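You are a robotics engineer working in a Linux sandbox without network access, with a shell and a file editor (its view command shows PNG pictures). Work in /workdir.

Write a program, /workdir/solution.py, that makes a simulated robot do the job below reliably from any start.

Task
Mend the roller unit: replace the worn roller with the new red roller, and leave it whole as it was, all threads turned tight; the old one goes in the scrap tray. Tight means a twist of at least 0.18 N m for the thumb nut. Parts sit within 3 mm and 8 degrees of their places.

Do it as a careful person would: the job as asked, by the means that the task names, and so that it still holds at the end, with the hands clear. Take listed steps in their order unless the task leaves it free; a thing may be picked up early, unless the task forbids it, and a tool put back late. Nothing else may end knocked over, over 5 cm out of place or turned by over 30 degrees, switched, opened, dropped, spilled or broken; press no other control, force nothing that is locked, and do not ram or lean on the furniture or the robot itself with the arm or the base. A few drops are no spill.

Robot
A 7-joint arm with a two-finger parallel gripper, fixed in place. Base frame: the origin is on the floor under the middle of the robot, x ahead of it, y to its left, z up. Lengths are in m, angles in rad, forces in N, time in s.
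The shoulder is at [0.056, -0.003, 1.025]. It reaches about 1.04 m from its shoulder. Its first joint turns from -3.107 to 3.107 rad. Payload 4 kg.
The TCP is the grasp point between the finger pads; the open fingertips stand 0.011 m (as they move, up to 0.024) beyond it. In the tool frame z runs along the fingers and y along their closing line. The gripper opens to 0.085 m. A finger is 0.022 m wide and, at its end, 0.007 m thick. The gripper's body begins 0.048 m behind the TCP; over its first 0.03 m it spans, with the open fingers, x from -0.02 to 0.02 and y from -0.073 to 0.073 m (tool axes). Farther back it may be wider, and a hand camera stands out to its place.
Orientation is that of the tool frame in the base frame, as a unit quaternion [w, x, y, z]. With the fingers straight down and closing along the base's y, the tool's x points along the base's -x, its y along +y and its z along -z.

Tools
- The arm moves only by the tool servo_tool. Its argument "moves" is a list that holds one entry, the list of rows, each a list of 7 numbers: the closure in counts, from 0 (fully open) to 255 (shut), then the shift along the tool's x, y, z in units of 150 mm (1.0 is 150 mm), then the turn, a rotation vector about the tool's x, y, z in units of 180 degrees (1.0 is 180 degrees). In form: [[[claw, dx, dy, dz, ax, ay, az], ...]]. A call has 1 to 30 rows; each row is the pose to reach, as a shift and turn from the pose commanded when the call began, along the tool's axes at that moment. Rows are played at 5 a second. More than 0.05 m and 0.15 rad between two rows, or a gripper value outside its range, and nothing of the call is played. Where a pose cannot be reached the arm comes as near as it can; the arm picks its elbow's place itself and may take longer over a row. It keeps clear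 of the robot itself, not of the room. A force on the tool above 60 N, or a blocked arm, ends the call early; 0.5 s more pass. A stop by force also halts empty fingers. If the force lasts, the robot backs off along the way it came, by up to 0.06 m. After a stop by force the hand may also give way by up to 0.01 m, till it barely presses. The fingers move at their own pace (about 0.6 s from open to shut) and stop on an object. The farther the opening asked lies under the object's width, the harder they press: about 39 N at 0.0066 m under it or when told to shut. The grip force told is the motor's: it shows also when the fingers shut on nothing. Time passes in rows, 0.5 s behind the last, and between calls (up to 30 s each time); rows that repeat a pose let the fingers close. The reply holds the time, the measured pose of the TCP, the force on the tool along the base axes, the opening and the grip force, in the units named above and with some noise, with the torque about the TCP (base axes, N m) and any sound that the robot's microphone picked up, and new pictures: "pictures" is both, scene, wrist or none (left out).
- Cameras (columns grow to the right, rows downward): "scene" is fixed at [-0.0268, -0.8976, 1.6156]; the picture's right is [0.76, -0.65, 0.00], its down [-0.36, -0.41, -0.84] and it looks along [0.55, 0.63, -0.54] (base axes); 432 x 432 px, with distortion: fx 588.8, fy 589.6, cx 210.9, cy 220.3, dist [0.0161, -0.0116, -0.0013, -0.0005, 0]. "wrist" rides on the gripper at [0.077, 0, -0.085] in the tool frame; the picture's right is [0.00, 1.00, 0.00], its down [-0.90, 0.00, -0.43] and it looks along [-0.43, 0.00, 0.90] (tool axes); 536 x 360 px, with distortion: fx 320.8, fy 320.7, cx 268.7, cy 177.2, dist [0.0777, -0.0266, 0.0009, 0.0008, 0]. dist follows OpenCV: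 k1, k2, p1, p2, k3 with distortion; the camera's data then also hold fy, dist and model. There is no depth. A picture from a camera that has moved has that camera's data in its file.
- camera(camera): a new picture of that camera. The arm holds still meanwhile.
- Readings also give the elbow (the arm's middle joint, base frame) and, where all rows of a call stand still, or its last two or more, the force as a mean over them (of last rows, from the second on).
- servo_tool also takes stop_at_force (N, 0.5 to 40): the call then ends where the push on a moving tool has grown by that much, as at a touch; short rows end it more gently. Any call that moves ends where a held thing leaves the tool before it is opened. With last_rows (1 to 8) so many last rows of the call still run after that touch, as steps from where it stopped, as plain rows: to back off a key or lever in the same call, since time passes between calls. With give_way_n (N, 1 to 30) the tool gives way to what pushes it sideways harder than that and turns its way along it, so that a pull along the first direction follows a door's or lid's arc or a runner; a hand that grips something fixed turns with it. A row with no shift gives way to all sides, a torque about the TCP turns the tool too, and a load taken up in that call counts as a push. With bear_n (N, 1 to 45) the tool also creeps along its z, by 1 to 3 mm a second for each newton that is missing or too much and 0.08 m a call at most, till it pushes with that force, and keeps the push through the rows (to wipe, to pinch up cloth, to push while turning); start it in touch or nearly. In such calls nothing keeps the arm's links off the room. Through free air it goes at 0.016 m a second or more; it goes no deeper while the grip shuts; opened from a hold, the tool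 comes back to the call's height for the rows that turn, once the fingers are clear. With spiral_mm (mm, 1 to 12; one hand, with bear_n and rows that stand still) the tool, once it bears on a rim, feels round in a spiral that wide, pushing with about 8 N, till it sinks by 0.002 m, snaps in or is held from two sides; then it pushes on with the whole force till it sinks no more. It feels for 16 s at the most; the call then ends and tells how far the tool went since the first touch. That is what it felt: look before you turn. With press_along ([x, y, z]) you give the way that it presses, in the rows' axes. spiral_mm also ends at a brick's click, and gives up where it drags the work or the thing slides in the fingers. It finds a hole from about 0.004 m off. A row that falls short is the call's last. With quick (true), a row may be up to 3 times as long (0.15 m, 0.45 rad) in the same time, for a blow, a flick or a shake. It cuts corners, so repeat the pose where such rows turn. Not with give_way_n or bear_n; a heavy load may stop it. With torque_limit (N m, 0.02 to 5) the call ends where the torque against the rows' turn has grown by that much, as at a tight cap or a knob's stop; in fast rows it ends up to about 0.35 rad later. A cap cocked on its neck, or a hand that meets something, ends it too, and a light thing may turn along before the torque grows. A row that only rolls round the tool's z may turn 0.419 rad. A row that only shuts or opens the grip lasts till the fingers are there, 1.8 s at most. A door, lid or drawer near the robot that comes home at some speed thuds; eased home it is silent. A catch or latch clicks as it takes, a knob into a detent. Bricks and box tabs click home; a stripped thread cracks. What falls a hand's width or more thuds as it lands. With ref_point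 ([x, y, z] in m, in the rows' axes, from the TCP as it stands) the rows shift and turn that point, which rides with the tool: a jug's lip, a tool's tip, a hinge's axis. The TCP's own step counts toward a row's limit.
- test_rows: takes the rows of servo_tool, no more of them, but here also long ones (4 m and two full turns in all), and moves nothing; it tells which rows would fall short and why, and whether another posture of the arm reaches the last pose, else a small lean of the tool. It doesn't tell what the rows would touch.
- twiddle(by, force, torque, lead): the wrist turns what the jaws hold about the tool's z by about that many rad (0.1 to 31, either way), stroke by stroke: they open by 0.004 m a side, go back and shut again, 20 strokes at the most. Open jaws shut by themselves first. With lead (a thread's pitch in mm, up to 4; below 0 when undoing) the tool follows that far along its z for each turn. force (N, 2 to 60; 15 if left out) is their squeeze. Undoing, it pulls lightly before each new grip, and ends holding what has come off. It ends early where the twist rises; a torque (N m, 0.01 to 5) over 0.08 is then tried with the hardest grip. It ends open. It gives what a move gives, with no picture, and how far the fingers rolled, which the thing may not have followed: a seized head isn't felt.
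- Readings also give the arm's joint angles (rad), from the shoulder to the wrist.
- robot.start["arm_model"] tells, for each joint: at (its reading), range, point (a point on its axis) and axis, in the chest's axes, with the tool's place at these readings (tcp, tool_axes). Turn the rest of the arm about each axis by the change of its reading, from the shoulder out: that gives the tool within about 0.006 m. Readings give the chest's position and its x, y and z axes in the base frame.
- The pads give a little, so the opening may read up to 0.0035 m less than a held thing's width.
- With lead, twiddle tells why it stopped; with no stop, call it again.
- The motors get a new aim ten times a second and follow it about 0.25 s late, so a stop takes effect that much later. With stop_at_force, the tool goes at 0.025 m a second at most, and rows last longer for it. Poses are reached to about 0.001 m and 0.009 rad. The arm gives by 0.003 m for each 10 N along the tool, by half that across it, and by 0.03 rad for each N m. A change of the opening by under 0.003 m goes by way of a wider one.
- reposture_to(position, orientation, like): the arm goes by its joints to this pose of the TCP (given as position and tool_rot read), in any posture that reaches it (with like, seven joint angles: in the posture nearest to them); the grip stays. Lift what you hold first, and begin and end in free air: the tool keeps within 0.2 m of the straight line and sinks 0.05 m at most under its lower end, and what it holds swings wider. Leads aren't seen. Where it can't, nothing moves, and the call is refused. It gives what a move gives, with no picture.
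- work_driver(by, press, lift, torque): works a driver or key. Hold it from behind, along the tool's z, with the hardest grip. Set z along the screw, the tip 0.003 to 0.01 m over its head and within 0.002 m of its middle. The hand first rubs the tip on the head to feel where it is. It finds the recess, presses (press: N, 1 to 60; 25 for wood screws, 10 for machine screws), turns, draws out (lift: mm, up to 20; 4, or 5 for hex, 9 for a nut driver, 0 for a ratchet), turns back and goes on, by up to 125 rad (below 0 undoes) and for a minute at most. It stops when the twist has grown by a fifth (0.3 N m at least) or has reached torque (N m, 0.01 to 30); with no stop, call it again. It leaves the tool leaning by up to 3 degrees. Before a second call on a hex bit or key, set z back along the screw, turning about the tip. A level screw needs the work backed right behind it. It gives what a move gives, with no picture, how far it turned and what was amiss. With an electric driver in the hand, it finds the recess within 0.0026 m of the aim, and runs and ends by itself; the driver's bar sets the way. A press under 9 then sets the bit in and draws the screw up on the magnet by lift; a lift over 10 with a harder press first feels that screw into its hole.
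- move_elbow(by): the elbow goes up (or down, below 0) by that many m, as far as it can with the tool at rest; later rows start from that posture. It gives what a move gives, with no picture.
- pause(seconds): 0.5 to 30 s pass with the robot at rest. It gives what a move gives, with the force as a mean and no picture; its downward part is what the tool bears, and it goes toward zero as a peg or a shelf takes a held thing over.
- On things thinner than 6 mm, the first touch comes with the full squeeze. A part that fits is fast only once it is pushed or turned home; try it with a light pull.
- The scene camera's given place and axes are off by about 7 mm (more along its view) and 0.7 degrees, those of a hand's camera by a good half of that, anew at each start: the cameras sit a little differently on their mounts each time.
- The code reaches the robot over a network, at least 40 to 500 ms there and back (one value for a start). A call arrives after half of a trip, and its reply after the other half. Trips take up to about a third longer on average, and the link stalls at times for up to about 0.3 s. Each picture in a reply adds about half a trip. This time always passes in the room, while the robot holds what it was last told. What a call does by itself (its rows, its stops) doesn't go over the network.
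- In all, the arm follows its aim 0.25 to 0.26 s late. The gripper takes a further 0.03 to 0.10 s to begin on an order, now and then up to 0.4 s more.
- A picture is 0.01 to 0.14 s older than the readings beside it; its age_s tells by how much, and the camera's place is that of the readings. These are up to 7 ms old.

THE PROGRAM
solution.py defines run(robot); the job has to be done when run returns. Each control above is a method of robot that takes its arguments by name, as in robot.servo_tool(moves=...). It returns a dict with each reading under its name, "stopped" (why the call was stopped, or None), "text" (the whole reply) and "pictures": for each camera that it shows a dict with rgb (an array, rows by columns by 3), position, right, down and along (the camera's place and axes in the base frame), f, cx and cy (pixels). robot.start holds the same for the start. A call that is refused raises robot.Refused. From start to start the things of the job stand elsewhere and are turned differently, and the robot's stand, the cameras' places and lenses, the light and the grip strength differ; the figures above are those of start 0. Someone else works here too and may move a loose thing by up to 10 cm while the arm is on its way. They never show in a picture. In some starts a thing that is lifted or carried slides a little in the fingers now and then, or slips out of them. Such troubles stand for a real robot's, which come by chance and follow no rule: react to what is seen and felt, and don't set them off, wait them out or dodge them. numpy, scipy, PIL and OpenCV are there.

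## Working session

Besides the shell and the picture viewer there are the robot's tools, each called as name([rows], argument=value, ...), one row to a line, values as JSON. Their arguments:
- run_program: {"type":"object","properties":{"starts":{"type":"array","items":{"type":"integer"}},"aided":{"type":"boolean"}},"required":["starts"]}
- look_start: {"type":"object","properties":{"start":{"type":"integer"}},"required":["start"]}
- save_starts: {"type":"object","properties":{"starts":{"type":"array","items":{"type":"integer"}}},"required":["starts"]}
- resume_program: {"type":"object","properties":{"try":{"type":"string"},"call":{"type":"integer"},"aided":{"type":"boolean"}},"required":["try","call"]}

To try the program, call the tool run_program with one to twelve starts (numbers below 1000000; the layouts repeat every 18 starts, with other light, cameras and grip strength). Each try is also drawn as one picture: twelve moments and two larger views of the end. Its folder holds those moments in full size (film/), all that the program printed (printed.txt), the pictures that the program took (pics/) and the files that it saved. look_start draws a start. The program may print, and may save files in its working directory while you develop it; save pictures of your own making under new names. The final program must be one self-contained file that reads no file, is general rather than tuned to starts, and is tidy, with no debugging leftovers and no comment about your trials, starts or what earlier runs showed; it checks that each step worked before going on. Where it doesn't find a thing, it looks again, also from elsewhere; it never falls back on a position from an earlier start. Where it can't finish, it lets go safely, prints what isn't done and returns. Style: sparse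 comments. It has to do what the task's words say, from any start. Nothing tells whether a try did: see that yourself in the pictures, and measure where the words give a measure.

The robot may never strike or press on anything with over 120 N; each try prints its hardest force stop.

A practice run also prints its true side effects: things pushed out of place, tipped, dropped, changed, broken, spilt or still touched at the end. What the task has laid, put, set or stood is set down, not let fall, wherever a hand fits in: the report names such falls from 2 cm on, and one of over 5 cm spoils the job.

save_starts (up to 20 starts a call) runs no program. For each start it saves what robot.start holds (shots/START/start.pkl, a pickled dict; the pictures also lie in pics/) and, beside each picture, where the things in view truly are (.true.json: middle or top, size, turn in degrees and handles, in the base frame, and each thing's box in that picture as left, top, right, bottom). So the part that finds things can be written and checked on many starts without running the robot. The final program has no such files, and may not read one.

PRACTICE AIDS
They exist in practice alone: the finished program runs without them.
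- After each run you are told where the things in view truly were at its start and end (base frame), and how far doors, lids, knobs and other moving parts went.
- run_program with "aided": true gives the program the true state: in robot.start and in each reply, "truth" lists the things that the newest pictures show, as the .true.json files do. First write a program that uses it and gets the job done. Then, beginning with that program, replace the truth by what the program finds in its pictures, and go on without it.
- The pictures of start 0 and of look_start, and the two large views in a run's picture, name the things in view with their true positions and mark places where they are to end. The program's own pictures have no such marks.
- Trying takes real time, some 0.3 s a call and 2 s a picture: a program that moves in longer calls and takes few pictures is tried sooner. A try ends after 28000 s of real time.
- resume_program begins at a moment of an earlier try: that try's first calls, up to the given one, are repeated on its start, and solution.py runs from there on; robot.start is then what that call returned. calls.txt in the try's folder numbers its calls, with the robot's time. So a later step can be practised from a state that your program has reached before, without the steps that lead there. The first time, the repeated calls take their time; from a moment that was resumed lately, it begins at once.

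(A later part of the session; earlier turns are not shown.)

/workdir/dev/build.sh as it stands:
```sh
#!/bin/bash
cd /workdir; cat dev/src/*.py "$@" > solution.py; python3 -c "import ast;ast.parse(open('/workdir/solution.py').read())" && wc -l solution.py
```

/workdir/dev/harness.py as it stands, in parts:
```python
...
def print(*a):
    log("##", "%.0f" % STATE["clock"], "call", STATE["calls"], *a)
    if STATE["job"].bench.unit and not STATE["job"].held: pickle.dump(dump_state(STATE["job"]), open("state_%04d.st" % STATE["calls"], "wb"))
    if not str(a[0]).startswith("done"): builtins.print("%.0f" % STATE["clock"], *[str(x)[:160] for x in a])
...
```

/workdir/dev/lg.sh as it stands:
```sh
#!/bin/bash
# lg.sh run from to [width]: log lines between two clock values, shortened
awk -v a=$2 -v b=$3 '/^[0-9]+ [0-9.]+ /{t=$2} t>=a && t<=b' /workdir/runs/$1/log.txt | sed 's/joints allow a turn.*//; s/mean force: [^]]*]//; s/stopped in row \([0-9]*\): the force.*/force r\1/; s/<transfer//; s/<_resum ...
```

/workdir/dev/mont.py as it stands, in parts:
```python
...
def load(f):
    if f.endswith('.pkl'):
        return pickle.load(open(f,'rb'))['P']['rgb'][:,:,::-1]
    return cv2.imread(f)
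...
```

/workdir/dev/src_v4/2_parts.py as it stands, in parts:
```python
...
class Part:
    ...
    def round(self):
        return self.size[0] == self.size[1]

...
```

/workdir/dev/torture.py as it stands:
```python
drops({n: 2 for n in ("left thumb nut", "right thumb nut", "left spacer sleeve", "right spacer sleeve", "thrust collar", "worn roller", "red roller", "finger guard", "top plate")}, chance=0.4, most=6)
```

```bash
cd /workdir; grep -n -B9 -A3 reposture runs/031_start105/calls.txt | tail -13; grep -n "done: put the worn" -A22 runs/032_start105/log.txt | sed 's/ M \[[^]]*\]//; s/\(PIC [^ ]*\) .*/\1/' | cut -c1-200; cat runs/031_start105/printed.txt | sed -n 10,13p
```

```text
263-263 586.2 s servo_tool
264-264 590.2 s servo_tool
265-265 591.6 s servo_tool
266-266 593.0 s servo_tool
267-267 594.6 s servo_tool
268-268 596.0 s servo_tool
269-269 601.4 s servo_tool
270-270 606.8 s servo_tool
271-271 609.2 s servo_tool
272:272 612.1 s reposture_to
273-273 616.4 s servo_tool
274-274 617.1 s servo_tool
275-275 618.5 s servo_tool
388:## 547 call 243 done: put the worn roller in the scrap tray
389-244 552.3 travel<see_loose<locate<transfer 24  [0.6561, -0.2107, 0.8224] yaw 1.576 tilt 0.002 J[-0.4 1.0 -0.1 1.0 0.1 1.1 -1.3] F [0.0, -0.9, 0.6] gap 0.0462 0.0 
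390-245 554.1 travel<see_loose<locate<transfer 6  [0.6349, -0.3073, 0.8202] yaw 1.568 tilt 0.002 J[-0.5 1.0 -0.1 0.9 0.1 1.2 -1.1] F [0.2, -0.6, 0.2] gap 0.0462 0.0 
391-246 554.9 look<see_loose<locate<transfer 1 {'pictures': 'wrist'} [0.6349, -0.307, 0.8204] yaw 1.568 tilt 0.004 J[-0.5 1.0 -0.1 0.9 0.1 1.2 -1.1] F [0.5, -1.2, -0.1] gap 0.0462 0.1 
392-   PIC 029_see_loose
393-     ev see_loose red roller 0.00 [ 0.6319 -0.3103  0.7399] h 0.000 up 1.00
394-247 556.5 fingers<spread<lookouts<search_small<locate 2  [0.635, -0.3071, 0.8205] yaw 1.568 tilt 0.004 J[-0.5 1.0 -0.1 0.9 0.1 1.2 -1.1] F [0.2, 0.5, 0.1] gap 0.0848 0.0 
395-248 558.2 travel<lookouts<search_small<locate<transfer 6  [0.6354, -0.3081, 0.9414] yaw 1.568 tilt 0.004 J[-0.5 0.9 -0.1 0.7 0.1 1.5 -1.1] F [-0.4, 0.2, 0.8] gap 0.0848 0.1 
396-249 559.0 look<lookouts<search_small<locate<transfer 1 {'pictures': 'wrist'} [0.6354, -0.3081, 0.9409] yaw 1.568 tilt 0.004 J[-0.5 0.9 -0.1 0.7 0.1 1.5 -1.1] F [-0.7, 0.0, 0.4] gap 0.0848 0.0 
397-   PIC 030_lookouts
398-     ev sightings red roller 0.97 [ 0.6223 -0.3694  0.7399] h 0.000 up 1.00
399-     ev sightings red roller 0.28 [ 0.6008 -0.3424  0.7559] h 0.664 up -0.00
400-     ev sightings red roller 0.26 [ 0.6064 -0.36    0.7559] h 1.163 up -0.00
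401-250 560.9 fingers<spread<see_loose<search_small<locate 2  [0.6354, -0.3081, 0.941] yaw 1.568 tilt 0.004 J[-0.5 0.9 -0.1 0.7 0.1 1.5 -1.1] F [-0.1, 1.1, 0.1] gap 0.0461 0.0 
402-251 563.5 travel<see_loose<search_small<locate<transfer 10  [0.6232, -0.3692, 0.8186] yaw 1.568 tilt 0.004 J[-0.6 1.1 -0.1 0.8 0.1 1.3 -1.0] F [-0.5, 0.5, 1.0] gap 0.0461 0.1 
403-252 564.3 look<see_loose<search_small<locate<transfer 1 {'pictures': 'wrist'} [0.6229, -0.3694, 0.818] yaw 1.568 tilt 0.004 J[-0.6 1.1 -0.1 0.8 0.1 1.3 -1.0] F [0.0, 1.0, 0.3] gap 0.0461 0.1 
404-   PIC 031_see_loose
405-     ev see_loose red roller 0.89 [ 0.6224 -0.3698  0.7399] h -0.000 up 1.00
406-     ev sightings red roller 0.89 [ 0.6223 -0.3698  0.7399] h -0.001 up 1.00
407-253 567.5 feel<close_on<pick<transfer 7 {'stop_at_force': 6} [0.6223, -0.3706, 0.791] yaw 1.568 tilt 0.004 J[-0.6 1.1 -0.1 0.8 0.1 1.2 -1.0] F [0.1, -0.5, 0.2] gap 0.0461 0.0 
408-254 568.3 settle<close_on<pick<transfer 1  [0.6218, -0.3699, 0.7902] yaw 1.568 tilt 0.004 J[-0.6 1.1 -0.1 0.8 0.1 1.2 -1.0] F [-0.8, 0.3, -0.1] gap 0.0461 0.0 
409-255 569.7 fingers<close_on<pick<transfer 2  [0.6219, -0.3702, 0.7907] yaw 1.568 tilt 0.006 J[-0.6 1.1 -0.1 0.8 0.1 1.2 -1.0] F [0.0, 0.9, 1.1] gap 0.0321 36.2 
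410-256 571.5 feel<lift<pick<transfer 6 {'stop_at_force': 8} [0.6232, -0.3705, 0.8116] yaw 1.568 tilt 0.014 J[-0.6 1.1 -0.1 0.8 0.1 1.3 -1.0] F [0.0, -0.2, 0.0] gap 0.0321 36.1 
done: put the worn roller in the scrap tray
red roller: the arm falls short
done: fit the red roller
done: fit the thrust collar
```

```bash
cd /workdir; sed -n '240,285p' runs/031_start105/calls.txt | cut -d' ' -f1,2,4- | sed 's/ servo_tool//' | tr '\n' ';'; echo; python3 - <<'E'
import json,glob
for f in sorted(glob.glob('/workdir/runs/031_start105/pics/*.json')):
    n=int(f.split('/')[-1][:3])
    if 250<n<330:
        d=json.load(open(f)); print(n,[round(x,3) for x in d['position']],[round(x,2) for x in d['along']],{k:v for k,v in d.items() if k in('clock','time','call')})
E
```

```text
240 539.8;241 544.0;242 544.8;243 550.4;244 552.2;245 553.0;246 554.6;247 556.4;248 557.2;249 559.1;250 561.7;251 562.5;252 565.8;253 566.6;254 567.4;255 568.8;256 570.6;257 576.1;258 577.3;259 578.1;260 579.0;261 579.8;262 580.6;263 586.2;264 590.2;265 591.6;266 593.0;267 594.6;268 596.0;269 601.4;270 606.8;271 609.2;272 612.1 reposture_to;273 616.4;274 617.1;275 618.5;276 622.3;277 623.1;278 624.4;279 627.8;280 628.6;281 630.0;282 631.8;283 635.7;284 636.5;285 637.4;
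265 [0.586, -0.292, 0.904] [0.0, 0.43, -0.9] {}
268 [0.661, -0.084, 0.937] [-0.0, 0.44, -0.9] {}
276 [0.733, 0.098, 1.014] [0.02, 0.44, -0.9] {}
284 [0.732, 0.099, 0.909] [-0.0, 0.43, -0.9] {}
287 [0.638, -0.387, 0.905] [-0.0, 0.43, -0.9] {}
291 [0.639, -0.388, 1.024] [0.0, 0.43, -0.9] {}
294 [0.615, -0.46, 0.906] [0.0, 0.43, -0.9] {}
302 [0.66, -0.082, 0.977] [0.0, 0.43, -0.9] {}
318 [0.661, -0.083, 0.938] [0.0, 0.43, -0.9] {}
322 [0.586, -0.291, 0.904] [0.0, 0.43, -0.9] {}
329 [0.659, -0.081, 0.953] [0.0, 0.43, -0.9] {}
```

```bash
cd /workdir; cat > solution.py <<'E'
def run(robot):
    print(robot.start["text"][:900])
    print([t for t in robot.start.get("truth") or [] if "red" in t["name"]])
    r = robot.camera(camera="wrist")
    print([t for t in r.get("truth") or [] if "red" in t["name"]])
E
```

```text
(no output)
```

resume_program(try="031_start105", call=264, aided=true)

```text
start 105: the program ran to its end; ended at 590 s after 1 calls; force stops 0; side effects: unit roller is still touched; picture: runs/033_start105/film.png
truly, at the start (base frame, m): red roller middle [0.637, -0.308, 0.765], turned -60.0 degrees; knurled roller middle [0.66, -0.05, 0.791], turned -90.0 degrees; guide roller middle [0.66, -0.094, 0.791], turned -90.0 degrees; top plate middle [0.66, -0.05, 0.834], turned -90.0 degrees; finger guard middle [0.66, -0.05, 0.855], turned -90.0 degrees; thumb nut middle [0.66, 0.038, 0.857], turned -90.0 degrees; thumb nut middle [0.66, -0.138, 0.857], turned -90.0 degrees; worn roller middle [0.66, -0.006, 0.791], turned -90.0 degrees; unit scrap top [0.73, 0.177, 0.744], turned -81.0 degrees; scrap tray middle [0.73, 0.177, 0.759], turned -81.0 degrees
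truly, at the end (base frame, m): red roller middle [0.66, -0.006, 0.791], turned -62.0 degrees; knurled roller middle [0.66, -0.05, 0.791], turned -90.0 degrees; guide roller middle [0.66, -0.094, 0.791], turned -90.0 degrees; thrust collar middle [0.584, -0.214, 0.744], turned -90.0 degrees; thrust collar middle [0.66, -0.05, 0.82], turned -90.0 degrees; thrust collar middle [0.66, -0.094, 0.82], turned -90.0 degrees; top plate middle [0.53, -0.049, 0.748], turned -90.0 degrees; finger guard middle [0.45, -0.05, 0.75], turned -90.0 degrees; spacer sleeve middle [0.534, 0.086, 0.747], turned -90.0 degrees; spacer sleeve middle [0.536, -0.187, 0.747], turned -90.0 degrees; thumb nut middle [0.475, 0.091, 0.748], turned -90.0 degrees; thumb nut middle [0.475, -0.192, 0.748], turned -88.0 degrees; worn roller middle [0.73, 0.177, 0.769], turned 8.0 degrees; unit scrap top [0.73, 0.177, 0.744], turned -81.0 degrees; scrap tray middle [0.73, 0.177, 0.759], turned -81.0 degrees; roller unit leaflet middle [0.982, -0.008, 0.873], turned -93.0 degrees
clock: 590.2
position: [0.6601, -0.0046, 0.8183]
tool_rot: [0.01, 0.708, -0.706, 0.009]
contact_force: [0.6, -0.8, 0.8]
moment: [-0.01, 0.0, 0.01]
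finger_gap: 0.0311
grasp_force: 36.1
joint angles: [0.009, 0.899, 0.01, 1.203, 0.021, 1.042, -1.581]
elbow: [0.3896, -0.0036, 1.2836]
joints allow a turn about the tool's z of: [1.92, -5.236]
chest position: [0.0001, 0.0, 1.0249]
chest axes: [[1.0, 0.0, 0.0], [0.0, 1.0, 0.0], [0.0, 0.0, 1.0]]
stopped in row 16: the force on the tool changed by as much as was asked; the commanded pose now lies on the row's line, as far along as the tool got
[{'name': 'red roller', 'centre': [0.66, -0.006, 0.791], 'size': [0.032, 0.031, 0.05], 'yaw': -62.0, 'tilt': 1, 'foot_top_z': [0.766, 0.817]}]
[{'name': 'red roller', 'centre': [0.66, -0.006, 0.791], 'size': [0.032, 0.031, 0.05], 'yaw': -62.0, 'tilt': 1, 'foot_top_z': [0.766, 0.817]}]
```

```bash
cd /workdir; dev/build.sh dev/harness.py dev/torture.py
```

```text
1914 solution.py
```

run_program(starts=[112,113,114,115,116,117,118,119,124,126], aided=true)

```text
start 112: the program ran to its end; ended at 1530 s after 592 calls; force stops 0; side effects: none; picture: runs/034_start112/film.png
truly, at the start (base frame, m): red roller middle [0.672, -0.32, 0.765], turned -159.0 degrees; knurled roller middle [0.66, -0.05, 0.791], turned -90.0 degrees; guide roller middle [0.66, -0.094, 0.791], turned -90.0 degrees; top plate middle [0.66, -0.05, 0.834], turned -90.0 degrees; finger guard middle [0.66, -0.05, 0.855], turned -90.0 degrees; thumb nut middle [0.66, 0.038, 0.857], turned -90.0 degrees; thumb nut middle [0.66, -0.138, 0.857], turned -90.0 degrees; worn roller middle [0.66, -0.006, 0.791], turned -90.0 degrees; unit scrap top [0.639, 0.3, 0.744], turned -125.0 degrees
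truly, at the end (base frame, m): red roller middle [0.66, -0.006, 0.791], turned -169.0 degrees; knurled roller middle [0.66, -0.05, 0.791], turned -90.0 degrees; guide roller middle [0.66, -0.094, 0.791], turned -90.0 degrees; top plate middle [0.66, -0.05, 0.834], turned -90.0 degrees; finger guard middle [0.66, -0.049, 0.855], turned 90.0 degrees; thumb nut middle [0.66, 0.038, 0.857], turned -106.0 degrees; thumb nut middle [0.66, -0.138, 0.857], turned -125.0 degrees; worn roller middle [0.639, 0.299, 0.769], turned -35.0 degrees; unit scrap top [0.639, 0.3, 0.744], turned -125.0 degrees; scrap tray middle [0.639, 0.3, 0.759], turned -125.0 degrees; roller unit leaflet middle [0.906, 0.01, 0.873], turned -96.0 degrees
411 DROP left spacer sleeve ['travel', 'set_down', 'park']
414 left spacer sleeve: it slipped out of the fingers
572 DROP thrust collar ['travel', 'set_down', 'park']
575 thrust collar: it slipped out of the fingers
608 thrust collar: the fingers met something on the way down
766 DROP red roller ['travel', 'insert', 'transfer']
770 red roller: it slipped out of the fingers
940 DROP finger guard ['travel', 'insert', 'transfer']
946 finger guard: it slipped out of the fingers
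988 DROP finger guard ['travel', 'set_down', 'park']
991 finger guard: it slipped out of the fingers
clock 1530 calls 592 pics 80

start 113: the program ran to its end; ended at 1341 s after 529 calls; force stops 0; side effects: none; picture: runs/034_start113/film.png
truly, at the start (base frame, m): red roller middle [0.639, -0.355, 0.765], turned 155.0 degrees; knurled roller middle [0.56, -0.2, 0.791], turned -90.0 degrees; guide roller middle [0.56, -0.244, 0.791], turned -90.0 degrees; top plate middle [0.56, -0.2, 0.834], turned -90.0 degrees; finger guard middle [0.56, -0.2, 0.855], turned -90.0 degrees; spacer sleeve middle [0.56, -0.288, 0.838], turned -90.0 degrees; thumb nut middle [0.56, -0.112, 0.857], turned -90.0 degrees; thumb nut middle [0.56, -0.288, 0.857], turned -90.0 degrees; worn roller middle [0.56, -0.156, 0.791], turned -90.0 degrees; unit scrap top [0.436, 0.008, 0.744], turned -87.0 degrees
truly, at the end (base frame, m): red roller middle [0.56, -0.156, 0.791], turned 155.0 degrees; knurled roller middle [0.56, -0.2, 0.791], turned -90.0 degrees; guide roller middle [0.56, -0.244, 0.791], turned -90.0 degrees; top plate middle [0.561, -0.2, 0.834], turned -90.0 degrees; finger guard middle [0.56, -0.199, 0.855], turned -90.0 degrees; spacer sleeve middle [0.56, -0.288, 0.838], turned -90.0 degrees; thumb nut middle [0.337, -0.059, 0.748], turned -90.0 degrees; worn roller middle [0.435, 0.007, 0.769], turned 3.0 degrees; unit scrap top [0.436, 0.008, 0.744], turned -87.0 degrees; scrap tray middle [0.436, 0.008, 0.759], turned -87.0 degrees
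191 DROP left thumb nut ['travel', 'set_down', 'park']
193 left thumb nut: it slipped out of the fingers
389 DROP finger guard ['travel', 'set_down', 'park']
392 finger guard: it slipped out of the fingers
517 DROP top plate ['travel', 'set_down', 'park']
524 top plate: it slipped out of the fingers
795 DROP left spacer sleeve ['travel', 'insert', 'transfer']
799 left spacer sleeve: it slipped out of the fingers
888 DROP finger guard ['travel', 'insert', 'transfer']
892 finger guard: it slipped out of the fingers
933 finger guard: it lay too close to its neighbours to be gripped
1003 DROP right thumb nut ['travel', 'insert', 'transfer']
1008 right thumb nut: it slipped out of the fingers
1335 Stopped: the right thumb nut is not to be found
1335 Not done: fit the right thumb nut; fit the left thumb nut; tighten the left thumb nut; tighten the right thumb nut; check the finished unit; check the scrap tray
clock 1341 calls 529 pics 92

start 114: the program ran to its end; ended at 824 s after 343 calls; force stops 0; side effects: unit worn roller was dropped, not set down; picture: runs/034_start114/film.png
truly, at the start (base frame, m): red roller middle [0.626, -0.112, 0.765], turned -83.0 degrees; knurled roller middle [0.71, -0.15, 0.791], turned -90.0 degrees; guide roller middle [0.71, -0.194, 0.791], turned -90.0 degrees; top plate middle [0.71, -0.15, 0.834], turned -90.0 degrees; finger guard middle [0.71, -0.15, 0.855], turned -90.0 degrees; spacer sleeve middle [0.71, -0.238, 0.838], turned -90.0 degrees; thumb nut middle [0.71, -0.062, 0.857], turned -90.0 degrees; thumb nut middle [0.71, -0.238, 0.857], turned -90.0 degrees; worn roller middle [0.71, -0.106, 0.791], turned -90.0 degrees; unit scrap top [0.602, 0.171, 0.744], turned -91.0 degrees
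truly, at the end (base frame, m): red roller middle [0.71, -0.106, 0.791], turned -82.0 degrees; knurled roller middle [0.71, -0.15, 0.791], turned -90.0 degrees; guide roller middle [0.71, -0.194, 0.791], turned -90.0 degrees; thrust collar middle [0.539, -0.274, 0.749], turned -104.0 degrees; thrust collar middle [0.71, -0.15, 0.82], turned -90.0 degrees; thrust collar middle [0.71, -0.194, 0.82], turned -90.0 degrees; top plate middle [0.431, -0.15, 0.748], turned -90.0 degrees; finger guard middle [0.501, -0.152, 0.75], turned -90.0 degrees; spacer sleeve middle [0.585, -0.014, 0.747], turned -90.0 degrees; spacer sleeve middle [0.586, -0.286, 0.747], turned -46.0 degrees; thumb nut middle [0.519, 0.004, 0.748], turned -111.0 degrees; thumb nut middle [0.524, -0.292, 0.748], turned 134.0 degrees; worn roller middle [0.602, 0.17, 0.76], turned 88.0 degrees
452 DROP right spacer sleeve ['travel', 'set_down', 'park']
455 right spacer sleeve: it slipped out of the fingers
570 DROP worn roller ['travel', 'view_from', 'find_tray']
574 worn roller: it slipped out of the fingers
599 DROP worn roller ['travel', 'set_down', 'scrap']
602 worn roller: it slipped out of the fingers
689 DROP thrust collar ['travel', 'insert', 'transfer']
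695 thrust collar: it slipped out of the fingers
780 Stopped: there is no room for the thrust collar
780 Not done: fit the thrust collar; fit the top plate; fit the right spacer sleeve; fit the left spacer sleeve; fit the finger guard; fit the right thumb nut; fit the left t
clock 824 calls 343 pics 48

start 115: the program ran to its end; ended at 688 s after 285 calls; force stops 0; side effects: none; picture: runs/034_start115/film.png
truly, at the start (base frame, m): red roller middle [0.725, -0.272, 0.765], turned -75.0 degrees; knurled roller middle [0.71, 0.0, 0.791], turned -90.0 degrees; guide roller middle [0.71, -0.044, 0.791], turned -90.0 degrees; top plate middle [0.71, 0.0, 0.834], turned -90.0 degrees; finger guard middle [0.71, 0.0, 0.855], turned -90.0 degrees; spacer sleeve middle [0.71, -0.088, 0.838], turned -90.0 degrees; thumb nut middle [0.71, 0.088, 0.857], turned -90.0 degrees; thumb nut middle [0.71, -0.088, 0.857], turned -90.0 degrees; worn roller middle [0.71, 0.044, 0.791], turned -90.0 degrees
truly, at the end (base frame, m): red roller middle [0.725, -0.272, 0.765], turned -75.0 degrees; knurled roller middle [0.71, 0.0, 0.791], turned -90.0 degrees; guide roller middle [0.71, -0.044, 0.791], turned -90.0 degrees; thrust collar middle [0.635, -0.165, 0.744], turned -91.0 degrees; thrust collar middle [0.71, 0.0, 0.82], turned -90.0 degrees; thrust collar middle [0.71, -0.044, 0.82], turned -90.0 degrees; top plate middle [0.43, 0.0, 0.748], turned -90.0 degrees; finger guard middle [0.499, 0.0, 0.75], turned -90.0 degrees; spacer sleeve middle [0.585, 0.136, 0.747], turned -90.0 degrees; spacer sleeve middle [0.585, -0.136, 0.747], turned 104.0 degrees; thumb nut middle [0.56, 0.082, 0.748], turned -125.0 degrees; thumb nut middle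 [0.525, -0.142, 0.748], turned -88.0 degrees; worn roller middle [0.568, -0.07, 0.756], turned -96.0 degrees; unit scrap top [0.636, 0.021, 0.76], turned -107.0 degrees; scrap tray middle [0.632, 0.021, 0.774], turned -107.0 degrees; roller unit leaflet middle [0.93, -0.077, 0.873], turned -103.0 degrees
443 DROP right spacer sleeve ['travel', 'set_down', 'park']
446 right spacer sleeve: it slipped out of the fingers
540 DROP thrust collar ['travel', 'set_down', 'park']
542 thrust collar: it slipped out of the fingers
586 DROP worn roller ['travel', 'view_from', 'find_tray']
589 worn roller: it slipped out of the fingers
603 DROP worn roller ['travel', 'view_from', 'find_tray']
607 worn roller: it slipped out of the fingers
660 Stopped: the scrap tray is not to be found
660 Not done: put the worn roller in the scrap tray; fit the red roller; fit the thrust collar; fit the top plate; fit the right spacer sleeve; fit the left spacer sleeve; fi
clock 688 calls 285 pics 37

start 116: the program ran to its end; ended at 1541 s after 604 calls; force stops 0; side effects: unit worn roller was dropped, not set down; picture: runs/034_start116/film.png
truly, at the start (base frame, m): red roller middle [0.388, -0.241, 0.765], turned 24.0 degrees; knurled roller middle [0.56, -0.05, 0.791], turned -90.0 degrees; guide roller middle [0.56, -0.094, 0.791], turned -90.0 degrees; top plate middle [0.56, -0.05, 0.834], turned -90.0 degrees; finger guard middle [0.56, -0.05, 0.855], turned -90.0 degrees; spacer sleeve middle [0.56, 0.038, 0.838], turned -90.0 degrees; thumb nut middle [0.56, 0.038, 0.857], turned -90.0 degrees; thumb nut middle [0.56, -0.138, 0.857], turned -90.0 degrees; worn roller middle [0.56, -0.006, 0.791], turned -90.0 degrees; unit scrap top [0.472, 0.202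, 0.744], turned -66.0 degrees; scrap tray middle [0.472, 0.202, 0.759], turned -66.0 degrees
truly, at the end (base frame, m): red roller middle [0.56, -0.006, 0.791], turned 24.0 degrees; knurled roller middle [0.56, -0.05, 0.791], turned -90.0 degrees; guide roller middle [0.56, -0.094, 0.791], turned -90.0 degrees; top plate middle [0.56, -0.05, 0.834], turned 90.0 degrees; finger guard middle [0.56, -0.05, 0.855], turned -90.0 degrees; spacer sleeve middle [0.56, 0.038, 0.838], turned -90.0 degrees; thumb nut middle [0.56, 0.038, 0.857], turned -104.0 degrees; thumb nut middle [0.56, -0.138, 0.857], turned -127.0 degrees; worn roller middle [0.473, 0.201, 0.76], turned 114.0 degrees; unit scrap top [0.471, 0.203, 0.744], turned -66.0 degrees; scrap tray middle [0.471, 0.203, 0.759], turned -66.0 degrees; roller unit leaflet middle [0.767, -0.056, 0.873], turned -104.0 degrees
392 DROP finger guard ['travel', 'set_down', 'park']
397 finger guard: it slipped out of the fingers
530 DROP top plate ['travel', 'set_down', 'park']
533 top plate: it slipped out of the fingers
718 DROP thrust collar ['travel', 'set_down', 'park']
721 thrust collar: it slipped out of the fingers
764 DROP thrust collar ['travel', 'set_down', 'park']
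768 thrust collar: it slipped out of the fingers
879 DROP worn roller ['travel', 'view_from', 'find_tray']
883 worn roller: it slipped out of the fingers
913 DROP worn roller ['travel', 'set_down', 'scrap']
918 worn roller: it slipped out of the fingers
clock 1541 calls 604 pics 80

start 117: the program ran to its end; ended at 1443 s after 585 calls; force stops 0; side effects: unit worn roller was dropped, not set down; picture: runs/034_start117/film.png
truly, at the start (base frame, m): red roller middle [0.66, -0.228, 0.765], turned -143.0 degrees; knurled roller middle [0.66, -0.05, 0.791], turned -90.0 degrees; guide roller middle [0.66, -0.094, 0.791], turned -90.0 degrees; top plate middle [0.66, -0.05, 0.834], turned -90.0 degrees; finger guard middle [0.66, -0.05, 0.855], turned -90.0 degrees; thumb nut middle [0.66, 0.038, 0.857], turned -90.0 degrees; thumb nut middle [0.66, -0.138, 0.857], turned -90.0 degrees; worn roller middle [0.66, -0.006, 0.791], turned -90.0 degrees; unit scrap top [0.683, 0.231, 0.744], turned -98.0 degrees
truly, at the end (base frame, m): red roller middle [0.66, -0.006, 0.791], turned -143.0 degrees; knurled roller middle [0.66, -0.05, 0.791], turned -90.0 degrees; guide roller middle [0.66, -0.094, 0.791], turned -90.0 degrees; top plate middle [0.659, -0.05, 0.834], turned -90.0 degrees; finger guard middle [0.66, -0.049, 0.855], turned -90.0 degrees; thumb nut middle [0.66, 0.038, 0.857], turned -81.0 degrees; thumb nut middle [0.66, -0.138, 0.857], turned -137.0 degrees; worn roller middle [0.683, 0.23, 0.769], turned 26.0 degrees; unit scrap top [0.683, 0.231, 0.744], turned -98.0 degrees; scrap tray middle [0.683, 0.231, 0.759], turned -98.0 degrees; roller unit leaflet middle [0.956, -0.072, 0.873], turned -84.0 degrees
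208 DROP left thumb nut ['travel', 'set_down', 'park']
211 left thumb nut: it slipped out of the fingers
444 finger guard: it slipped out of the fingers
643 DROP worn roller ['travel', 'set_down', 'scrap']
647 worn roller: it slipped out of the fingers
668 DROP worn roller ['travel', 'set_down', 'scrap']
672 worn roller: it slipped out of the fingers
766 DROP thrust collar ['travel', 'insert', 'transfer']
772 thrust collar: it slipped out of the fingers
810 top plate: it slipped out of the fingers
846 DROP top plate ['travel', 'insert', 'transfer']
849 top plate: it slipped out of the fingers
886 DROP top plate ['travel', 'insert', 'transfer']
888 top plate: it slipped out of the fingers
930 top plate: it has slid in the fingers
clock 1443 calls 585 pics 80

start 118: the program ran to its end; ended at 1519 s after 635 calls; force stops 0; side effects: none; picture: runs/034_start118/film.png
truly, at the start (base frame, m): red roller middle [0.77, 0.051, 0.765], turned -84.0 degrees; knurled roller middle [0.71, 0.0, 0.791], turned -90.0 degrees; guide roller middle [0.71, -0.044, 0.791], turned -90.0 degrees; top plate middle [0.71, 0.0, 0.834], turned -90.0 degrees; finger guard middle [0.71, 0.0, 0.855], turned -90.0 degrees; spacer sleeve middle [0.71, 0.088, 0.838], turned -90.0 degrees; spacer sleeve middle [0.71, -0.088, 0.838], turned -90.0 degrees; thumb nut middle [0.71, 0.088, 0.857], turned -90.0 degrees; thumb nut middle [0.71, -0.088, 0.857], turned -90.0 degrees; worn roller middle [0.71, 0.044, 0.791], turned -90.0 degrees; unit scrap top [0.62, 0.264, 0.744], turned -127.0 degrees
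truly, at the end (base frame, m): red roller middle [0.71, 0.044, 0.791], turned 167.0 degrees; knurled roller middle [0.71, 0.0, 0.791], turned -90.0 degrees; guide roller middle [0.71, -0.044, 0.791], turned -90.0 degrees; top plate middle [0.71, 0.0, 0.834], turned -90.0 degrees; finger guard middle [0.71, 0.001, 0.855], turned -90.0 degrees; spacer sleeve middle [0.709, 0.088, 0.838], turned -90.0 degrees; spacer sleeve middle [0.71, -0.089, 0.838], turned -45.0 degrees; thumb nut middle [0.71, 0.088, 0.857], turned -107.0 degrees; thumb nut middle [0.71, -0.088, 0.857], turned -122.0 degrees; worn roller middle [0.605, 0.271, 0.76], turned -22.0 degrees; unit scrap top [0.62, 0.264, 0.744], turned -127.0 degrees; scrap tray middle [0.62, 0.264, 0.759], turned -127.0 degrees
207 DROP left thumb nut ['travel', 'set_down', 'park']
209 left thumb nut: it slipped out of the fingers
607 DROP right spacer sleeve ['travel', 'set_down', 'park']
610 right spacer sleeve: it slipped out of the fingers
659 DROP top plate ['travel', 'set_down', 'park']
661 top plate: it slipped out of the fingers
698 DROP top plate ['travel', 'set_down', 'park']
702 top plate: it slipped out of the fingers
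743 top plate: it lay too close to its neighbours to be gripped
816 DROP worn roller ['travel', 'view_from', 'find_tray']
820 worn roller: it slipped out of the fingers
839 DROP worn roller ['travel', 'view_from', 'find_tray']
843 worn roller: it slipped out of the fingers
929 red roller: it has slid in the fingers
991 thrust collar: it has slid in the fingers
clock 1519 calls 635 pics 88

start 119: the program ran to its end; ended at 1550 s after 625 calls; force stops 0; side effects: none; picture: runs/034_start119/film.png
truly, at the start (base frame, m): red roller middle [0.65, -0.098, 0.765], turned 138.0 degrees; knurled roller middle [0.56, -0.15, 0.791], turned -90.0 degrees; guide roller middle [0.56, -0.194, 0.791], turned -90.0 degrees; top plate middle [0.56, -0.15, 0.834], turned -90.0 degrees; finger guard middle [0.56, -0.15, 0.855], turned -90.0 degrees; spacer sleeve middle [0.56, -0.062, 0.838], turned -90.0 degrees; spacer sleeve middle [0.56, -0.238, 0.838], turned -90.0 degrees; thumb nut middle [0.56, -0.062, 0.857], turned -90.0 degrees; thumb nut middle [0.56, -0.238, 0.857], turned -90.0 degrees; worn roller middle [0.56, -0.106, 0.791], turned -90.0 degrees; unit scrap top [0.468, 0.118, 0.744], turned -121.0 degrees
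truly, at the end (base frame, m): red roller middle [0.56, -0.106, 0.791], turned 139.0 degrees; knurled roller middle [0.56, -0.15, 0.791], turned -90.0 degrees; guide roller middle [0.56, -0.194, 0.791], turned -90.0 degrees; top plate middle [0.56, -0.15, 0.834], turned -90.0 degrees; finger guard middle [0.561, -0.15, 0.855], turned -90.0 degrees; spacer sleeve middle [0.56, -0.062, 0.838], turned -6.0 degrees; thumb nut middle [0.56, -0.062, 0.857], turned -117.0 degrees; thumb nut middle [0.56, -0.238, 0.857], turned 82.0 degrees; worn roller middle [0.468, 0.118, 0.769], turned -31.0 degrees; unit scrap top [0.468, 0.118, 0.744], turned -121.0 degrees; scrap tray middle [0.468, 0.118, 0.759], turned -121.0 degrees
414 left spacer sleeve: it slipped out of the fingers
487 DROP top plate ['travel', 'set_down', 'park']
488 top plate: it slipped out of the fingers
526 DROP top plate ['travel', 'set_down', 'park']
530 top plate: it slipped out of the fingers
574 top plate: it lay too close to its neighbours to be gripped
616 DROP thrust collar ['travel', 'set_down', 'park']
619 thrust collar: it slipped out of the fingers
660 DROP thrust collar ['travel', 'set_down', 'park']
664 thrust collar: it slipped out of the fingers
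853 thrust collar: it slipped out of the fingers
876 thrust collar: it slipped out of the fingers
952 DROP right spacer sleeve ['travel', 'insert', 'transfer']
956 right spacer sleeve: it slipped out of the fingers
1100 DROP left spacer sleeve ['travel', 'insert', 'transfer']
1104 left spacer sleeve: it slipped out of the fingers
clock 1550 calls 625 pics 85

start 124: the program ran to its end; ended at 1315 s after 540 calls; force stops 0; side effects: none; picture: runs/034_start124/film.png
truly, at the start (base frame, m): red roller middle [0.677, -0.191, 0.765], turned -125.0 degrees; knurled roller middle [0.61, -0.15, 0.791], turned -90.0 degrees; guide roller middle [0.61, -0.194, 0.791], turned -90.0 degrees; top plate middle [0.61, -0.15, 0.834], turned -90.0 degrees; finger guard middle [0.61, -0.15, 0.855], turned -90.0 degrees; thumb nut middle [0.61, -0.062, 0.857], turned -90.0 degrees; thumb nut middle [0.61, -0.238, 0.857], turned -90.0 degrees; worn roller middle [0.61, -0.106, 0.791], turned -90.0 degrees; unit scrap top [0.502, 0.098, 0.744], turned -58.0 degrees; scrap tray middle [0.502, 0.098, 0.759], turned -58.0 degrees
truly, at the end (base frame, m): red roller middle [0.61, -0.107, 0.791], turned -169.0 degrees; knurled roller middle [0.61, -0.15, 0.791], turned -90.0 degrees; guide roller middle [0.61, -0.194, 0.791], turned -90.0 degrees; top plate middle [0.611, -0.15, 0.834], turned -90.0 degrees; finger guard middle [0.61, -0.149, 0.855], turned -90.0 degrees; thumb nut middle [0.61, -0.238, 0.857], turned 90.0 degrees; worn roller middle [0.502, 0.098, 0.769], turned 59.0 degrees; unit scrap top [0.502, 0.098, 0.744], turned -58.0 degrees; scrap tray middle [0.502, 0.098, 0.759], turned -58.0 degrees; roller unit leaflet middle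 [0.86, -0.047, 0.873], turned -82.0 degrees
197 DROP left thumb nut ['travel', 'set_down', 'park']
201 left thumb nut: it slipped out of the fingers
479 DROP right spacer sleeve ['travel', 'set_down', 'park']
482 right spacer sleeve: it slipped out of the fingers
492 DROP right spacer sleeve ['travel', 'set_down', 'park']
495 right spacer sleeve: it slipped out of the fingers
613 DROP worn roller ['travel', 'view_from', 'find_tray']
616 worn roller: it slipped out of the fingers
825 DROP finger guard ['travel', 'insert', 'transfer']
830 finger guard: it slipped out of the fingers
870 finger guard: it lay too close to its neighbours to be gripped
1076 DROP left thumb nut ['travel', 'insert', 'transfer']
1080 left thumb nut: it slipped out of the fingers
clock 1315 calls 540 pics 70

start 126: the program ran to its end; ended at 1504 s after 602 calls; force stops 0; side effects: unit worn roller was dropped, not set down; picture: runs/034_start126/film.png
truly, at the start (base frame, m): red roller middle [0.772, -0.369, 0.765], turned 7.0 degrees; knurled roller middle [0.71, -0.15, 0.791], turned -90.0 degrees; guide roller middle [0.71, -0.194, 0.791], turned -90.0 degrees; top plate middle [0.71, -0.15, 0.834], turned -90.0 degrees; finger guard middle [0.71, -0.15, 0.855], turned -90.0 degrees; thumb nut middle [0.71, -0.062, 0.857], turned -90.0 degrees; thumb nut middle [0.71, -0.238, 0.857], turned -90.0 degrees; worn roller middle [0.71, -0.106, 0.791], turned -90.0 degrees; unit scrap top [0.617, 0.114, 0.744], turned -71.0 degrees; scrap tray middle [0.617, 0.114, 0.759], turned -71.0 degrees
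truly, at the end (base frame, m): red roller middle [0.71, -0.106, 0.791], turned -23.0 degrees; knurled roller middle [0.71, -0.15, 0.791], turned -90.0 degrees; guide roller middle [0.71, -0.194, 0.791], turned -90.0 degrees; top plate middle [0.71, -0.149, 0.834], turned -90.0 degrees; finger guard middle [0.711, -0.149, 0.855], turned -90.0 degrees; spacer sleeve middle [0.71, -0.061, 0.838], turned -91.0 degrees; spacer sleeve middle [0.71, -0.239, 0.838], turned -90.0 degrees; thumb nut middle [0.71, -0.062, 0.857], turned 166.0 degrees; thumb nut middle [0.71, -0.238, 0.857], turned 87.0 degrees; worn roller middle [0.618, 0.113, 0.76], turned 108.0 degrees; unit scrap top [0.617, 0.114, 0.744], turned -71.0 degrees; scrap tray middle [0.617, 0.114, 0.759], turned -71.0 degrees; roller unit leaflet middle [0.969, -0.122, 0.873], turned -87.0 degrees
212 DROP left thumb nut ['travel', 'set_down', 'park']
215 left thumb nut: it slipped out of the fingers
490 DROP left spacer sleeve ['travel', 'set_down', 'park']
492 left spacer sleeve: it slipped out of the fingers
599 DROP top plate ['travel', 'set_down', 'park']
603 top plate: it slipped out of the fingers
646 top plate: it lay too close to its neighbours to be gripped
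721 DROP worn roller ['travel', 'view_from', 'find_tray']
724 worn roller: it slipped out of the fingers
795 DROP worn roller ['travel', 'set_down', 'scrap']
800 worn roller: it slipped out of the fingers
935 DROP thrust collar ['travel', 'insert', 'transfer']
939 thrust collar: it slipped out of the fingers
959 thrust collar: the fingers met something on the way down
clock 1504 calls 602 pics 80
```

```bash
cd /workdir; cp dev/clean_v5.py solution.py; dev/lg.sh 034_start117 640 715 150 | grep -v "ev sightings" | sed 's/J\[[^]]*\]//'| cut -c1-150; grep -E "PIC" runs/034_start117/log.txt | grep "worn" | sed 's/\(PIC [^ ]*\).*\(worn roller[^;]*\).*/\1 \2/' | sed -n '18,34p'
```

```text
259 642.0 travel<view_from<find_tray<scrap 16  [0.6824, 0.2337, 0.9292] yaw 1.569 tilt 0.002  F [1.2, -0.9, -1.0] gap 
260 642.9 look<view_from<find_tray<scrap 1  [0.6824, 0.2337, 0.9293] yaw 1.569 tilt 0.002  F [0.2, 0.3, -1.5] gap 0.03
   PIC 034_find_tray
## DROP worn roller row 4 of 18
261 646.9 travel<set_down<scrap<discard 10  [0.6831, 0.2333, 0.8927] yaw 2.081 tilt 0.002  F [-0.7, 0.1, -0.7] gap 0.0
## 647 call 261 worn roller: it slipped out of the fingers
262 648.7 fingers<spread<lookouts<search_small<locate 2  [0.6831, 0.2333, 0.8927] yaw 2.081 tilt 0.002  F [-0.1, 0.5, 
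263 650.8 travel<lookouts<search_small<locate 7  [0.6825, 0.232, 0.9394] yaw 1.574 tilt 0.003  F [-0.3, 1.2, 0.1] gap 
264 651.8 look<lookouts<search_small<locate 1  [0.6827, 0.232, 0.9396] yaw 1.574 tilt 0.003  F [0.1, -1.1, 0.4] gap 0.
   PIC 035_lookouts
265 654.0 fingers<spread<see_loose<search_small<locate 2  [0.6827, 0.232, 0.9395] yaw 1.574 tilt 0.003  F [-0.3, 0.6, 
266 656.0 travel<see_loose<search_small<locate 6  [0.6842, 0.2344, 0.8241] yaw 1.574 tilt 0.003  F [0.6, -0.8, 0.3] ga
267 657.0 look<see_loose<search_small<locate 1  [0.6834, 0.2338, 0.8232] yaw 1.574 tilt 0.003  F [0.2, 0.9, -0.8] gap 
   PIC 036_see_loose
     ev see_loose worn roller 0.76 [0.6836 0.2336 0.7439] h 0.067 up 1.00
268 660.2 feel<close_on<pick<discard 7 {'saf': 6} [0.6828, 0.2336, 0.7955] yaw 1.574 tilt 0.004  F [-0.6, -0.6, 0.1] g
269 661.2 settle<close_on<pick<discard 1  [0.6832, 0.2334, 0.7948] yaw 1.574 tilt 0.003  F [0.8, 0.5, -0.5] gap 0.0464
270 663.1 fingers<close_on<pick<discard 2  [0.6836, 0.2329, 0.7951] yaw 1.569 tilt 0.006  F [0.0, -0.2, 0.0] gap 0.031
271 665.0 feel<lift<pick<discard 6 {'saf': 8} [0.6845, 0.2324, 0.8149] yaw 1.569 tilt 0.006  F [-0.3, -0.4, -0.6] gap 
272 667.4 travel<view_from<find_tray<scrap 8  [0.6821, 0.2308, 0.9304] yaw 1.569 tilt 0.006  F [0.0, -0.9, -1.3] gap 0
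273 668.3 look<view_from<find_tray<scrap 1  [0.6822, 0.2308, 0.9302] yaw 1.569 tilt 0.006  F [0.2, 0.0, 0.5] gap 0.031
   PIC 037_find_tray
## DROP worn roller row 2 of 18
274 672.0 travel<set_down<scrap<discard 8  [0.6817, 0.2305, 0.9124] yaw 1.876 tilt 0.007  F [0.0, 0.1, 0.3] gap 0.0002
## 672 call 274 worn roller: it slipped out of the fingers
275 673.8 fingers<spread<lookouts<search_small<locate 2  [0.6817, 0.2305, 0.9125] yaw 1.876 tilt 0.007  F [-0.2, -0.1,
276 675.5 travel<lookouts<search_small<locate 5  [0.682, 0.2309, 0.9395] yaw 1.569 tilt 0.008  F [-0.4, 0.4, -0.2] gap
277 676.5 look<lookouts<search_small<locate 1  [0.6819, 0.231, 0.9393] yaw 1.571 tilt 0.008  F [-0.3, -0.1, -0.1] gap 
   PIC 038_lookouts
278 678.5 fingers<spread<see_loose<search_small<locate 2  [0.6819, 0.2309, 0.9394] yaw 1.571 tilt 0.008  F [-0.3, -1.3
279 680.4 travel<see_loose<search_small<locate 6  [0.6839, 0.2319, 0.8231] yaw 1.571 tilt 0.003  F [0.2, 0.1, 1.6] gap
280 681.4 look<see_loose<search_small<locate 1  [0.6836, 0.2317, 0.8226] yaw 1.571 tilt 0.002  F [-0.3, -0.6, -0.1] ga
   PIC 039_see_loose
     ev see_loose worn roller 0.79 [0.6817 0.2322 0.7439] h -0.149 up 1.00
281 684.5 feel<close_on<pick<discard 7 {'saf': 6} [0.6811, 0.2323, 0.7951] yaw 1.571 tilt 0.002  F [-0.6, -0.7, 0.8] g
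282 685.4 settle<close_on<pick<discard 1  [0.6814, 0.2321, 0.7945] yaw 1.571 tilt 0.002  F [0.6, 0.9, 0.2] gap 0.0459 
283 687.2 fingers<close_on<pick<discard 2  [0.6814, 0.2321, 0.7945] yaw 1.571 tilt 0.002  F [-1.7, -0.1, -0.4] gap 0.0
284 689.2 feel<lift<pick<discard 6 {'saf': 8} [0.6813, 0.2312, 0.8142] yaw 1.571 tilt 0.002  F [0.0, -0.1, -0.5] gap 0
285 691.6 travel<view_from<find_tray<scrap 8  [0.6817, 0.2309, 0.9309] yaw 1.571 tilt 0.002  F [0.4, 0.2, -0.8] gap 0.
286 692.5 look<view_from<find_tray<scrap 1  [0.6817, 0.231, 0.931] yaw 1.571 tilt 0.002  F [-1.2, -0.7, 0.0] gap 0.032
   PIC 040_find_tray
287 697.1 travel<set_down<scrap<discard 16  [0.6819, 0.2303, 0.8475] yaw 3.004 tilt 0.002  F [-0.2, 0.6, 0.6] gap 0.03
288 700.0 feel<lower<set_down<scrap 11 {'saf': 4} [0.6828, 0.231, 0.8041] yaw 3.004 tilt 0.002  F [0.5, 0.3, 0.0] gap 
289 702.7 feel<lower<set_down<scrap 12 {'saf': 3} [0.683, 0.2304, 0.7944] yaw 3.004 tilt 0.002  F [0.0, 0.5, -0.7] gap
290 704.0 fingers<let_go<set_down<scrap 2  [0.683, 0.2304, 0.7943] yaw 3.004 tilt 0.002  F [-0.8, -0.4, -0.8] gap 0.04
291 706.2 feel<let_go<set_down<scrap 7 {'saf': 20} [0.6829, 0.2306, 0.8272] yaw 3.004 tilt 0.002  F [-0.6, -1.2, -0.2]
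292 707.8 fingers<spread<see_loose<locate 2  [0.6829, 0.2306, 0.8273] yaw 3.004 tilt 0.002  F [0.0, -0.2, -0.8] gap 0.
293 711.8 travel<see_loose<locate<discard 16  [0.6828, 0.231, 0.8249] yaw 1.576 tilt 0.004  F [-0.2, 0.0, -0.6] gap 0.
294 712.8 look<see_loose<locate<discard 1  [0.6827, 0.2308, 0.8246] yaw 1.576 tilt 0.004  F [0.0, 0.1, 0.1] gap 0.0458
   PIC 041_see_loose
     ev see_loose worn roller 0.74 [0.6827 0.2299 0.7439] h 2.884 up 1.00
## 713 call 294 done: put the worn roller in the scrap tray
   PIC 018_see_loose worn roller [0.66, -0.006, 0.791] y-90.0 t0
   PIC 019_see_on_studs worn roller [0.66, -0.006, 0.791] y-90.0 t0
   PIC 020_lookouts worn roller [0.66, -0.006, 0.791] y-90.0 t0
   PIC 021_lookouts worn roller [0.66, -0.006, 0.791] y-90.0 t0
   PIC 022_lookouts worn roller [0.66, -0.006, 0.791] y-90.0 t0
   PIC 023_see_loose worn roller [0.66, -0.006, 0.791] y-90.0 t0
   PIC 024_see_on_studs worn roller [0.66, -0.006, 0.791] y-90.0 t0
   PIC 025_see_loose worn roller [0.66, -0.006, 0.791] y-90.0 t0
   PIC 026_see_on_studs worn roller [0.66, -0.006, 0.791] y-90.0 t0
   PIC 027_see_loose worn roller [0.66, -0.006, 0.791] y-90.0 t0
   PIC 028_see_on_studs worn roller [0.66, -0.006, 0.791] y-90.0 t0
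   PIC 029_see_loose worn roller [0.66, -0.006, 0.791] y-90.0 t0
   PIC 030_find_worn worn roller [0.66, -0.006, 0.791] y-90.0 t0
   PIC 031_see_on_studs worn roller [0.66, -0.006, 0.791] y-90.0 t0
   PIC 032_see_loose worn roller [0.66, -0.006, 0.791] y-90.0 t0
   PIC 033_see_on_studs worn roller [0.66, -0.006, 0.791] y-90.0 t0
   PIC 034_find_tray worn roller [0.682, 0.233, 0.904] y-90.0 t0
```

```bash
cd /workdir; dev/lg.sh 034_start116 910 965 150 | grep -v "ev sightings" | sed 's/J\[[^]]*\]//'| cut -c1-150;  grep -E "PIC" runs/034_start115/log.txt | grep "scrap tray" | sed 's/\(PIC [^ ]*\).*\(scrap tray[^;]*\).*/\1 \2/'
```

```text
351 912.4 travel<view_from<find_tray<scrap 23  [0.4733, 0.1976, 0.9294] yaw 1.572 tilt 0.003  F [1.7, 0.2, -0.6] gap 
352 913.4 look<view_from<find_tray<scrap 1  [0.4733, 0.1976, 0.9292] yaw 1.574 tilt 0.002  F [-0.2, -0.1, -0.8] gap 0
   PIC 047_find_tray
## DROP worn roller row 7 of 23
353 918.1 travel<set_down<scrap<discard 13  [0.475, 0.1941, 0.8803] yaw 2.407 tilt 0.004  F [-0.5, -0.1, 0.4] gap 0.0
## 918 call 353 worn roller: it slipped out of the fingers
354 919.8 fingers<spread<lookouts<search_small<locate 2  [0.475, 0.1941, 0.8804] yaw 2.407 tilt 0.004  F [-0.6, 0.6, 
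355 922.6 travel<lookouts<search_small<locate 10  [0.4913, 0.2128, 0.941] yaw 1.574 tilt 0.008  F [-0.2, 0.2, 0.0] ga
356 923.5 look<lookouts<search_small<locate 1  [0.4913, 0.2127, 0.9408] yaw 1.574 tilt 0.008  F [-0.2, -0.3, -0.7] ga
   PIC 048_lookouts
357 925.8 fingers<spread<see_loose<search_small<locate 2  [0.4913, 0.2127, 0.9408] yaw 1.574 tilt 0.008  F [-0.5, -0.
358 931.2 travel<see_loose<search_small<locate 23  [0.4822, 0.1995, 0.8206] yaw -2.454 tilt 0.004  F [0.0, -0.4, 1.4]
359 932.1 look<see_loose<search_small<locate 1  [0.4822, 0.1995, 0.8207] yaw -2.454 tilt 0.004  F [-0.6, 0.2, -0.1] g
   PIC 049_see_loose
     ev see_loose worn roller 0.73 [0.4633 0.1828 0.7599] h 2.277 up 0.00
360 936.4 feel<close_on<pick<discard 13 {'saf': 6} [0.4816, 0.1988, 0.7708] yaw -2.437 tilt 0.002  F [-0.8, -0.4, 0.2
361 937.4 settle<close_on<pick<discard 1  [0.4822, 0.1987, 0.7695] yaw -2.437 tilt 0.002  F [0.4, 0.0, 0.5] gap 0.046
362 938.7 fingers<close_on<pick<discard 2  [0.4822, 0.1987, 0.7697] yaw -2.437 tilt 0.002  F [-0.3, 0.1, 0.8] gap 0.0
363 940.7 feel<lift<pick<discard 6 {'saf': 8} [0.4815, 0.1995, 0.7897] yaw -2.437 tilt 0.002  F [0.3, -0.1, 0.5] gap 
364 946.3 travel<view_from<find_tray<scrap 24  [0.4766, 0.1917, 0.93] yaw 1.578 tilt 0.004  F [-0.6, -0.7, -1.1] gap 
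365 947.2 look<view_from<find_tray<scrap 1  [0.4767, 0.1917, 0.9299] yaw 1.578 tilt 0.004  F [0.4, -0.7, -0.6] gap 0.
   PIC 050_find_tray
366 952.6 travel<set_down<scrap<discard 21  [0.4734, 0.1963, 0.8235] yaw -2.729 tilt 0.002  F [0.0, -0.1, 0.1] gap 0.
367 955.6 feel<lower<set_down<scrap 11 {'saf': 4} [0.4748, 0.197, 0.7792] yaw -2.719 tilt 0.002  F [0.8, 0.3, 0.0] ga
368 958.1 feel<lower<set_down<scrap 12 {'saf': 3} [0.4734, 0.1973, 0.7698] yaw -2.719 tilt 0.002  F [0.5, 0.8, -0.5] 
369 959.5 fingers<let_go<set_down<scrap 2  [0.4735, 0.1973, 0.7698] yaw -2.719 tilt 0.002  F [-0.2, 0.1, -0.3] gap 0.
370 962.0 feel<let_go<set_down<scrap 9 {'saf': 20} [0.4738, 0.197, 0.8099] yaw -2.721 tilt 0.003  F [-0.6, -0.2, 0.1]
371 963.2 fingers<spread<see_loose<locate 2  [0.4736, 0.1974, 0.8097] yaw -2.719 tilt 0.002  F [-0.3, 0.5, 0.7] gap 0
372 964.8 travel<see_loose<locate<discard 4  [0.4741, 0.1967, 0.8193] yaw -2.719 tilt 0.003  F [-0.5, -1.0, -0.9] gap
   PIC 001_survey scrap tray [0.737, 0.358, 0.759] y-107.0 t0
   PIC 006_calibrate scrap tray [0.737, 0.358, 0.759] y-107.0 t0
   PIC 007_calibrate scrap tray [0.737, 0.358, 0.759] y-107.0 t0
   PIC 008_calibrate scrap tray [0.737, 0.358, 0.759] y-107.0 t0
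   PIC 010_calibrate scrap tray [0.737, 0.358, 0.759] y-107.0 t0
   PIC 011_see_on_studs scrap tray [0.737, 0.358, 0.759] y-107.0 t0
   PIC 012_see_loose scrap tray [0.737, 0.358, 0.759] y-107.0 t0
   PIC 015_see_on_studs scrap tray [0.737, 0.358, 0.759] y-107.0 t0
   PIC 016_see_loose scrap tray [0.737, 0.358, 0.759] y-107.0 t0
   PIC 017_see_on_studs scrap tray [0.737, 0.358, 0.759] y-107.0 t0
   PIC 018_see_loose scrap tray [0.737, 0.358, 0.759] y-107.0 t0
   PIC 023_see_on_studs scrap tray [0.737, 0.358, 0.759] y-107.0 t0
   PIC 025_find_worn scrap tray [0.737, 0.358, 0.759] y-107.0 t0
   PIC 026_see_on_studs scrap tray [0.737, 0.358, 0.759] y-107.0 t0
   PIC 027_see_on_studs scrap tray [0.737, 0.358, 0.759] y-107.0 t0
   PIC 029_see_on_studs scrap tray [0.737, 0.358, 0.759] y-107.0 t0
   PIC 030_see_on_studs scrap tray [0.737, 0.358, 0.759] y-107.0 t0
   PIC 031_lookouts scrap tray [0.739, 0.364, 0.759] y-106.0 t0
   PIC 032_see_loose scrap tray [0.739, 0.364, 0.759] y-106.0 t0
   PIC 033_find_tray scrap tray [0.814, 0.322, 0.933] y180.0 t11
   PIC 034_find_tray scrap tray [0.814, 0.242, 0.928] y180.0 t5
   PIC 035_find_tray scrap tray [0.814, 0.401, 0.939] y179.0 t18
   PIC 036_find_tray scrap tray [0.649, 0.385, 0.908] y-1.0 t13
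   PIC 037_find_tray scrap tray [0.68, 0.436, 0.92] y-90.0 t1
```

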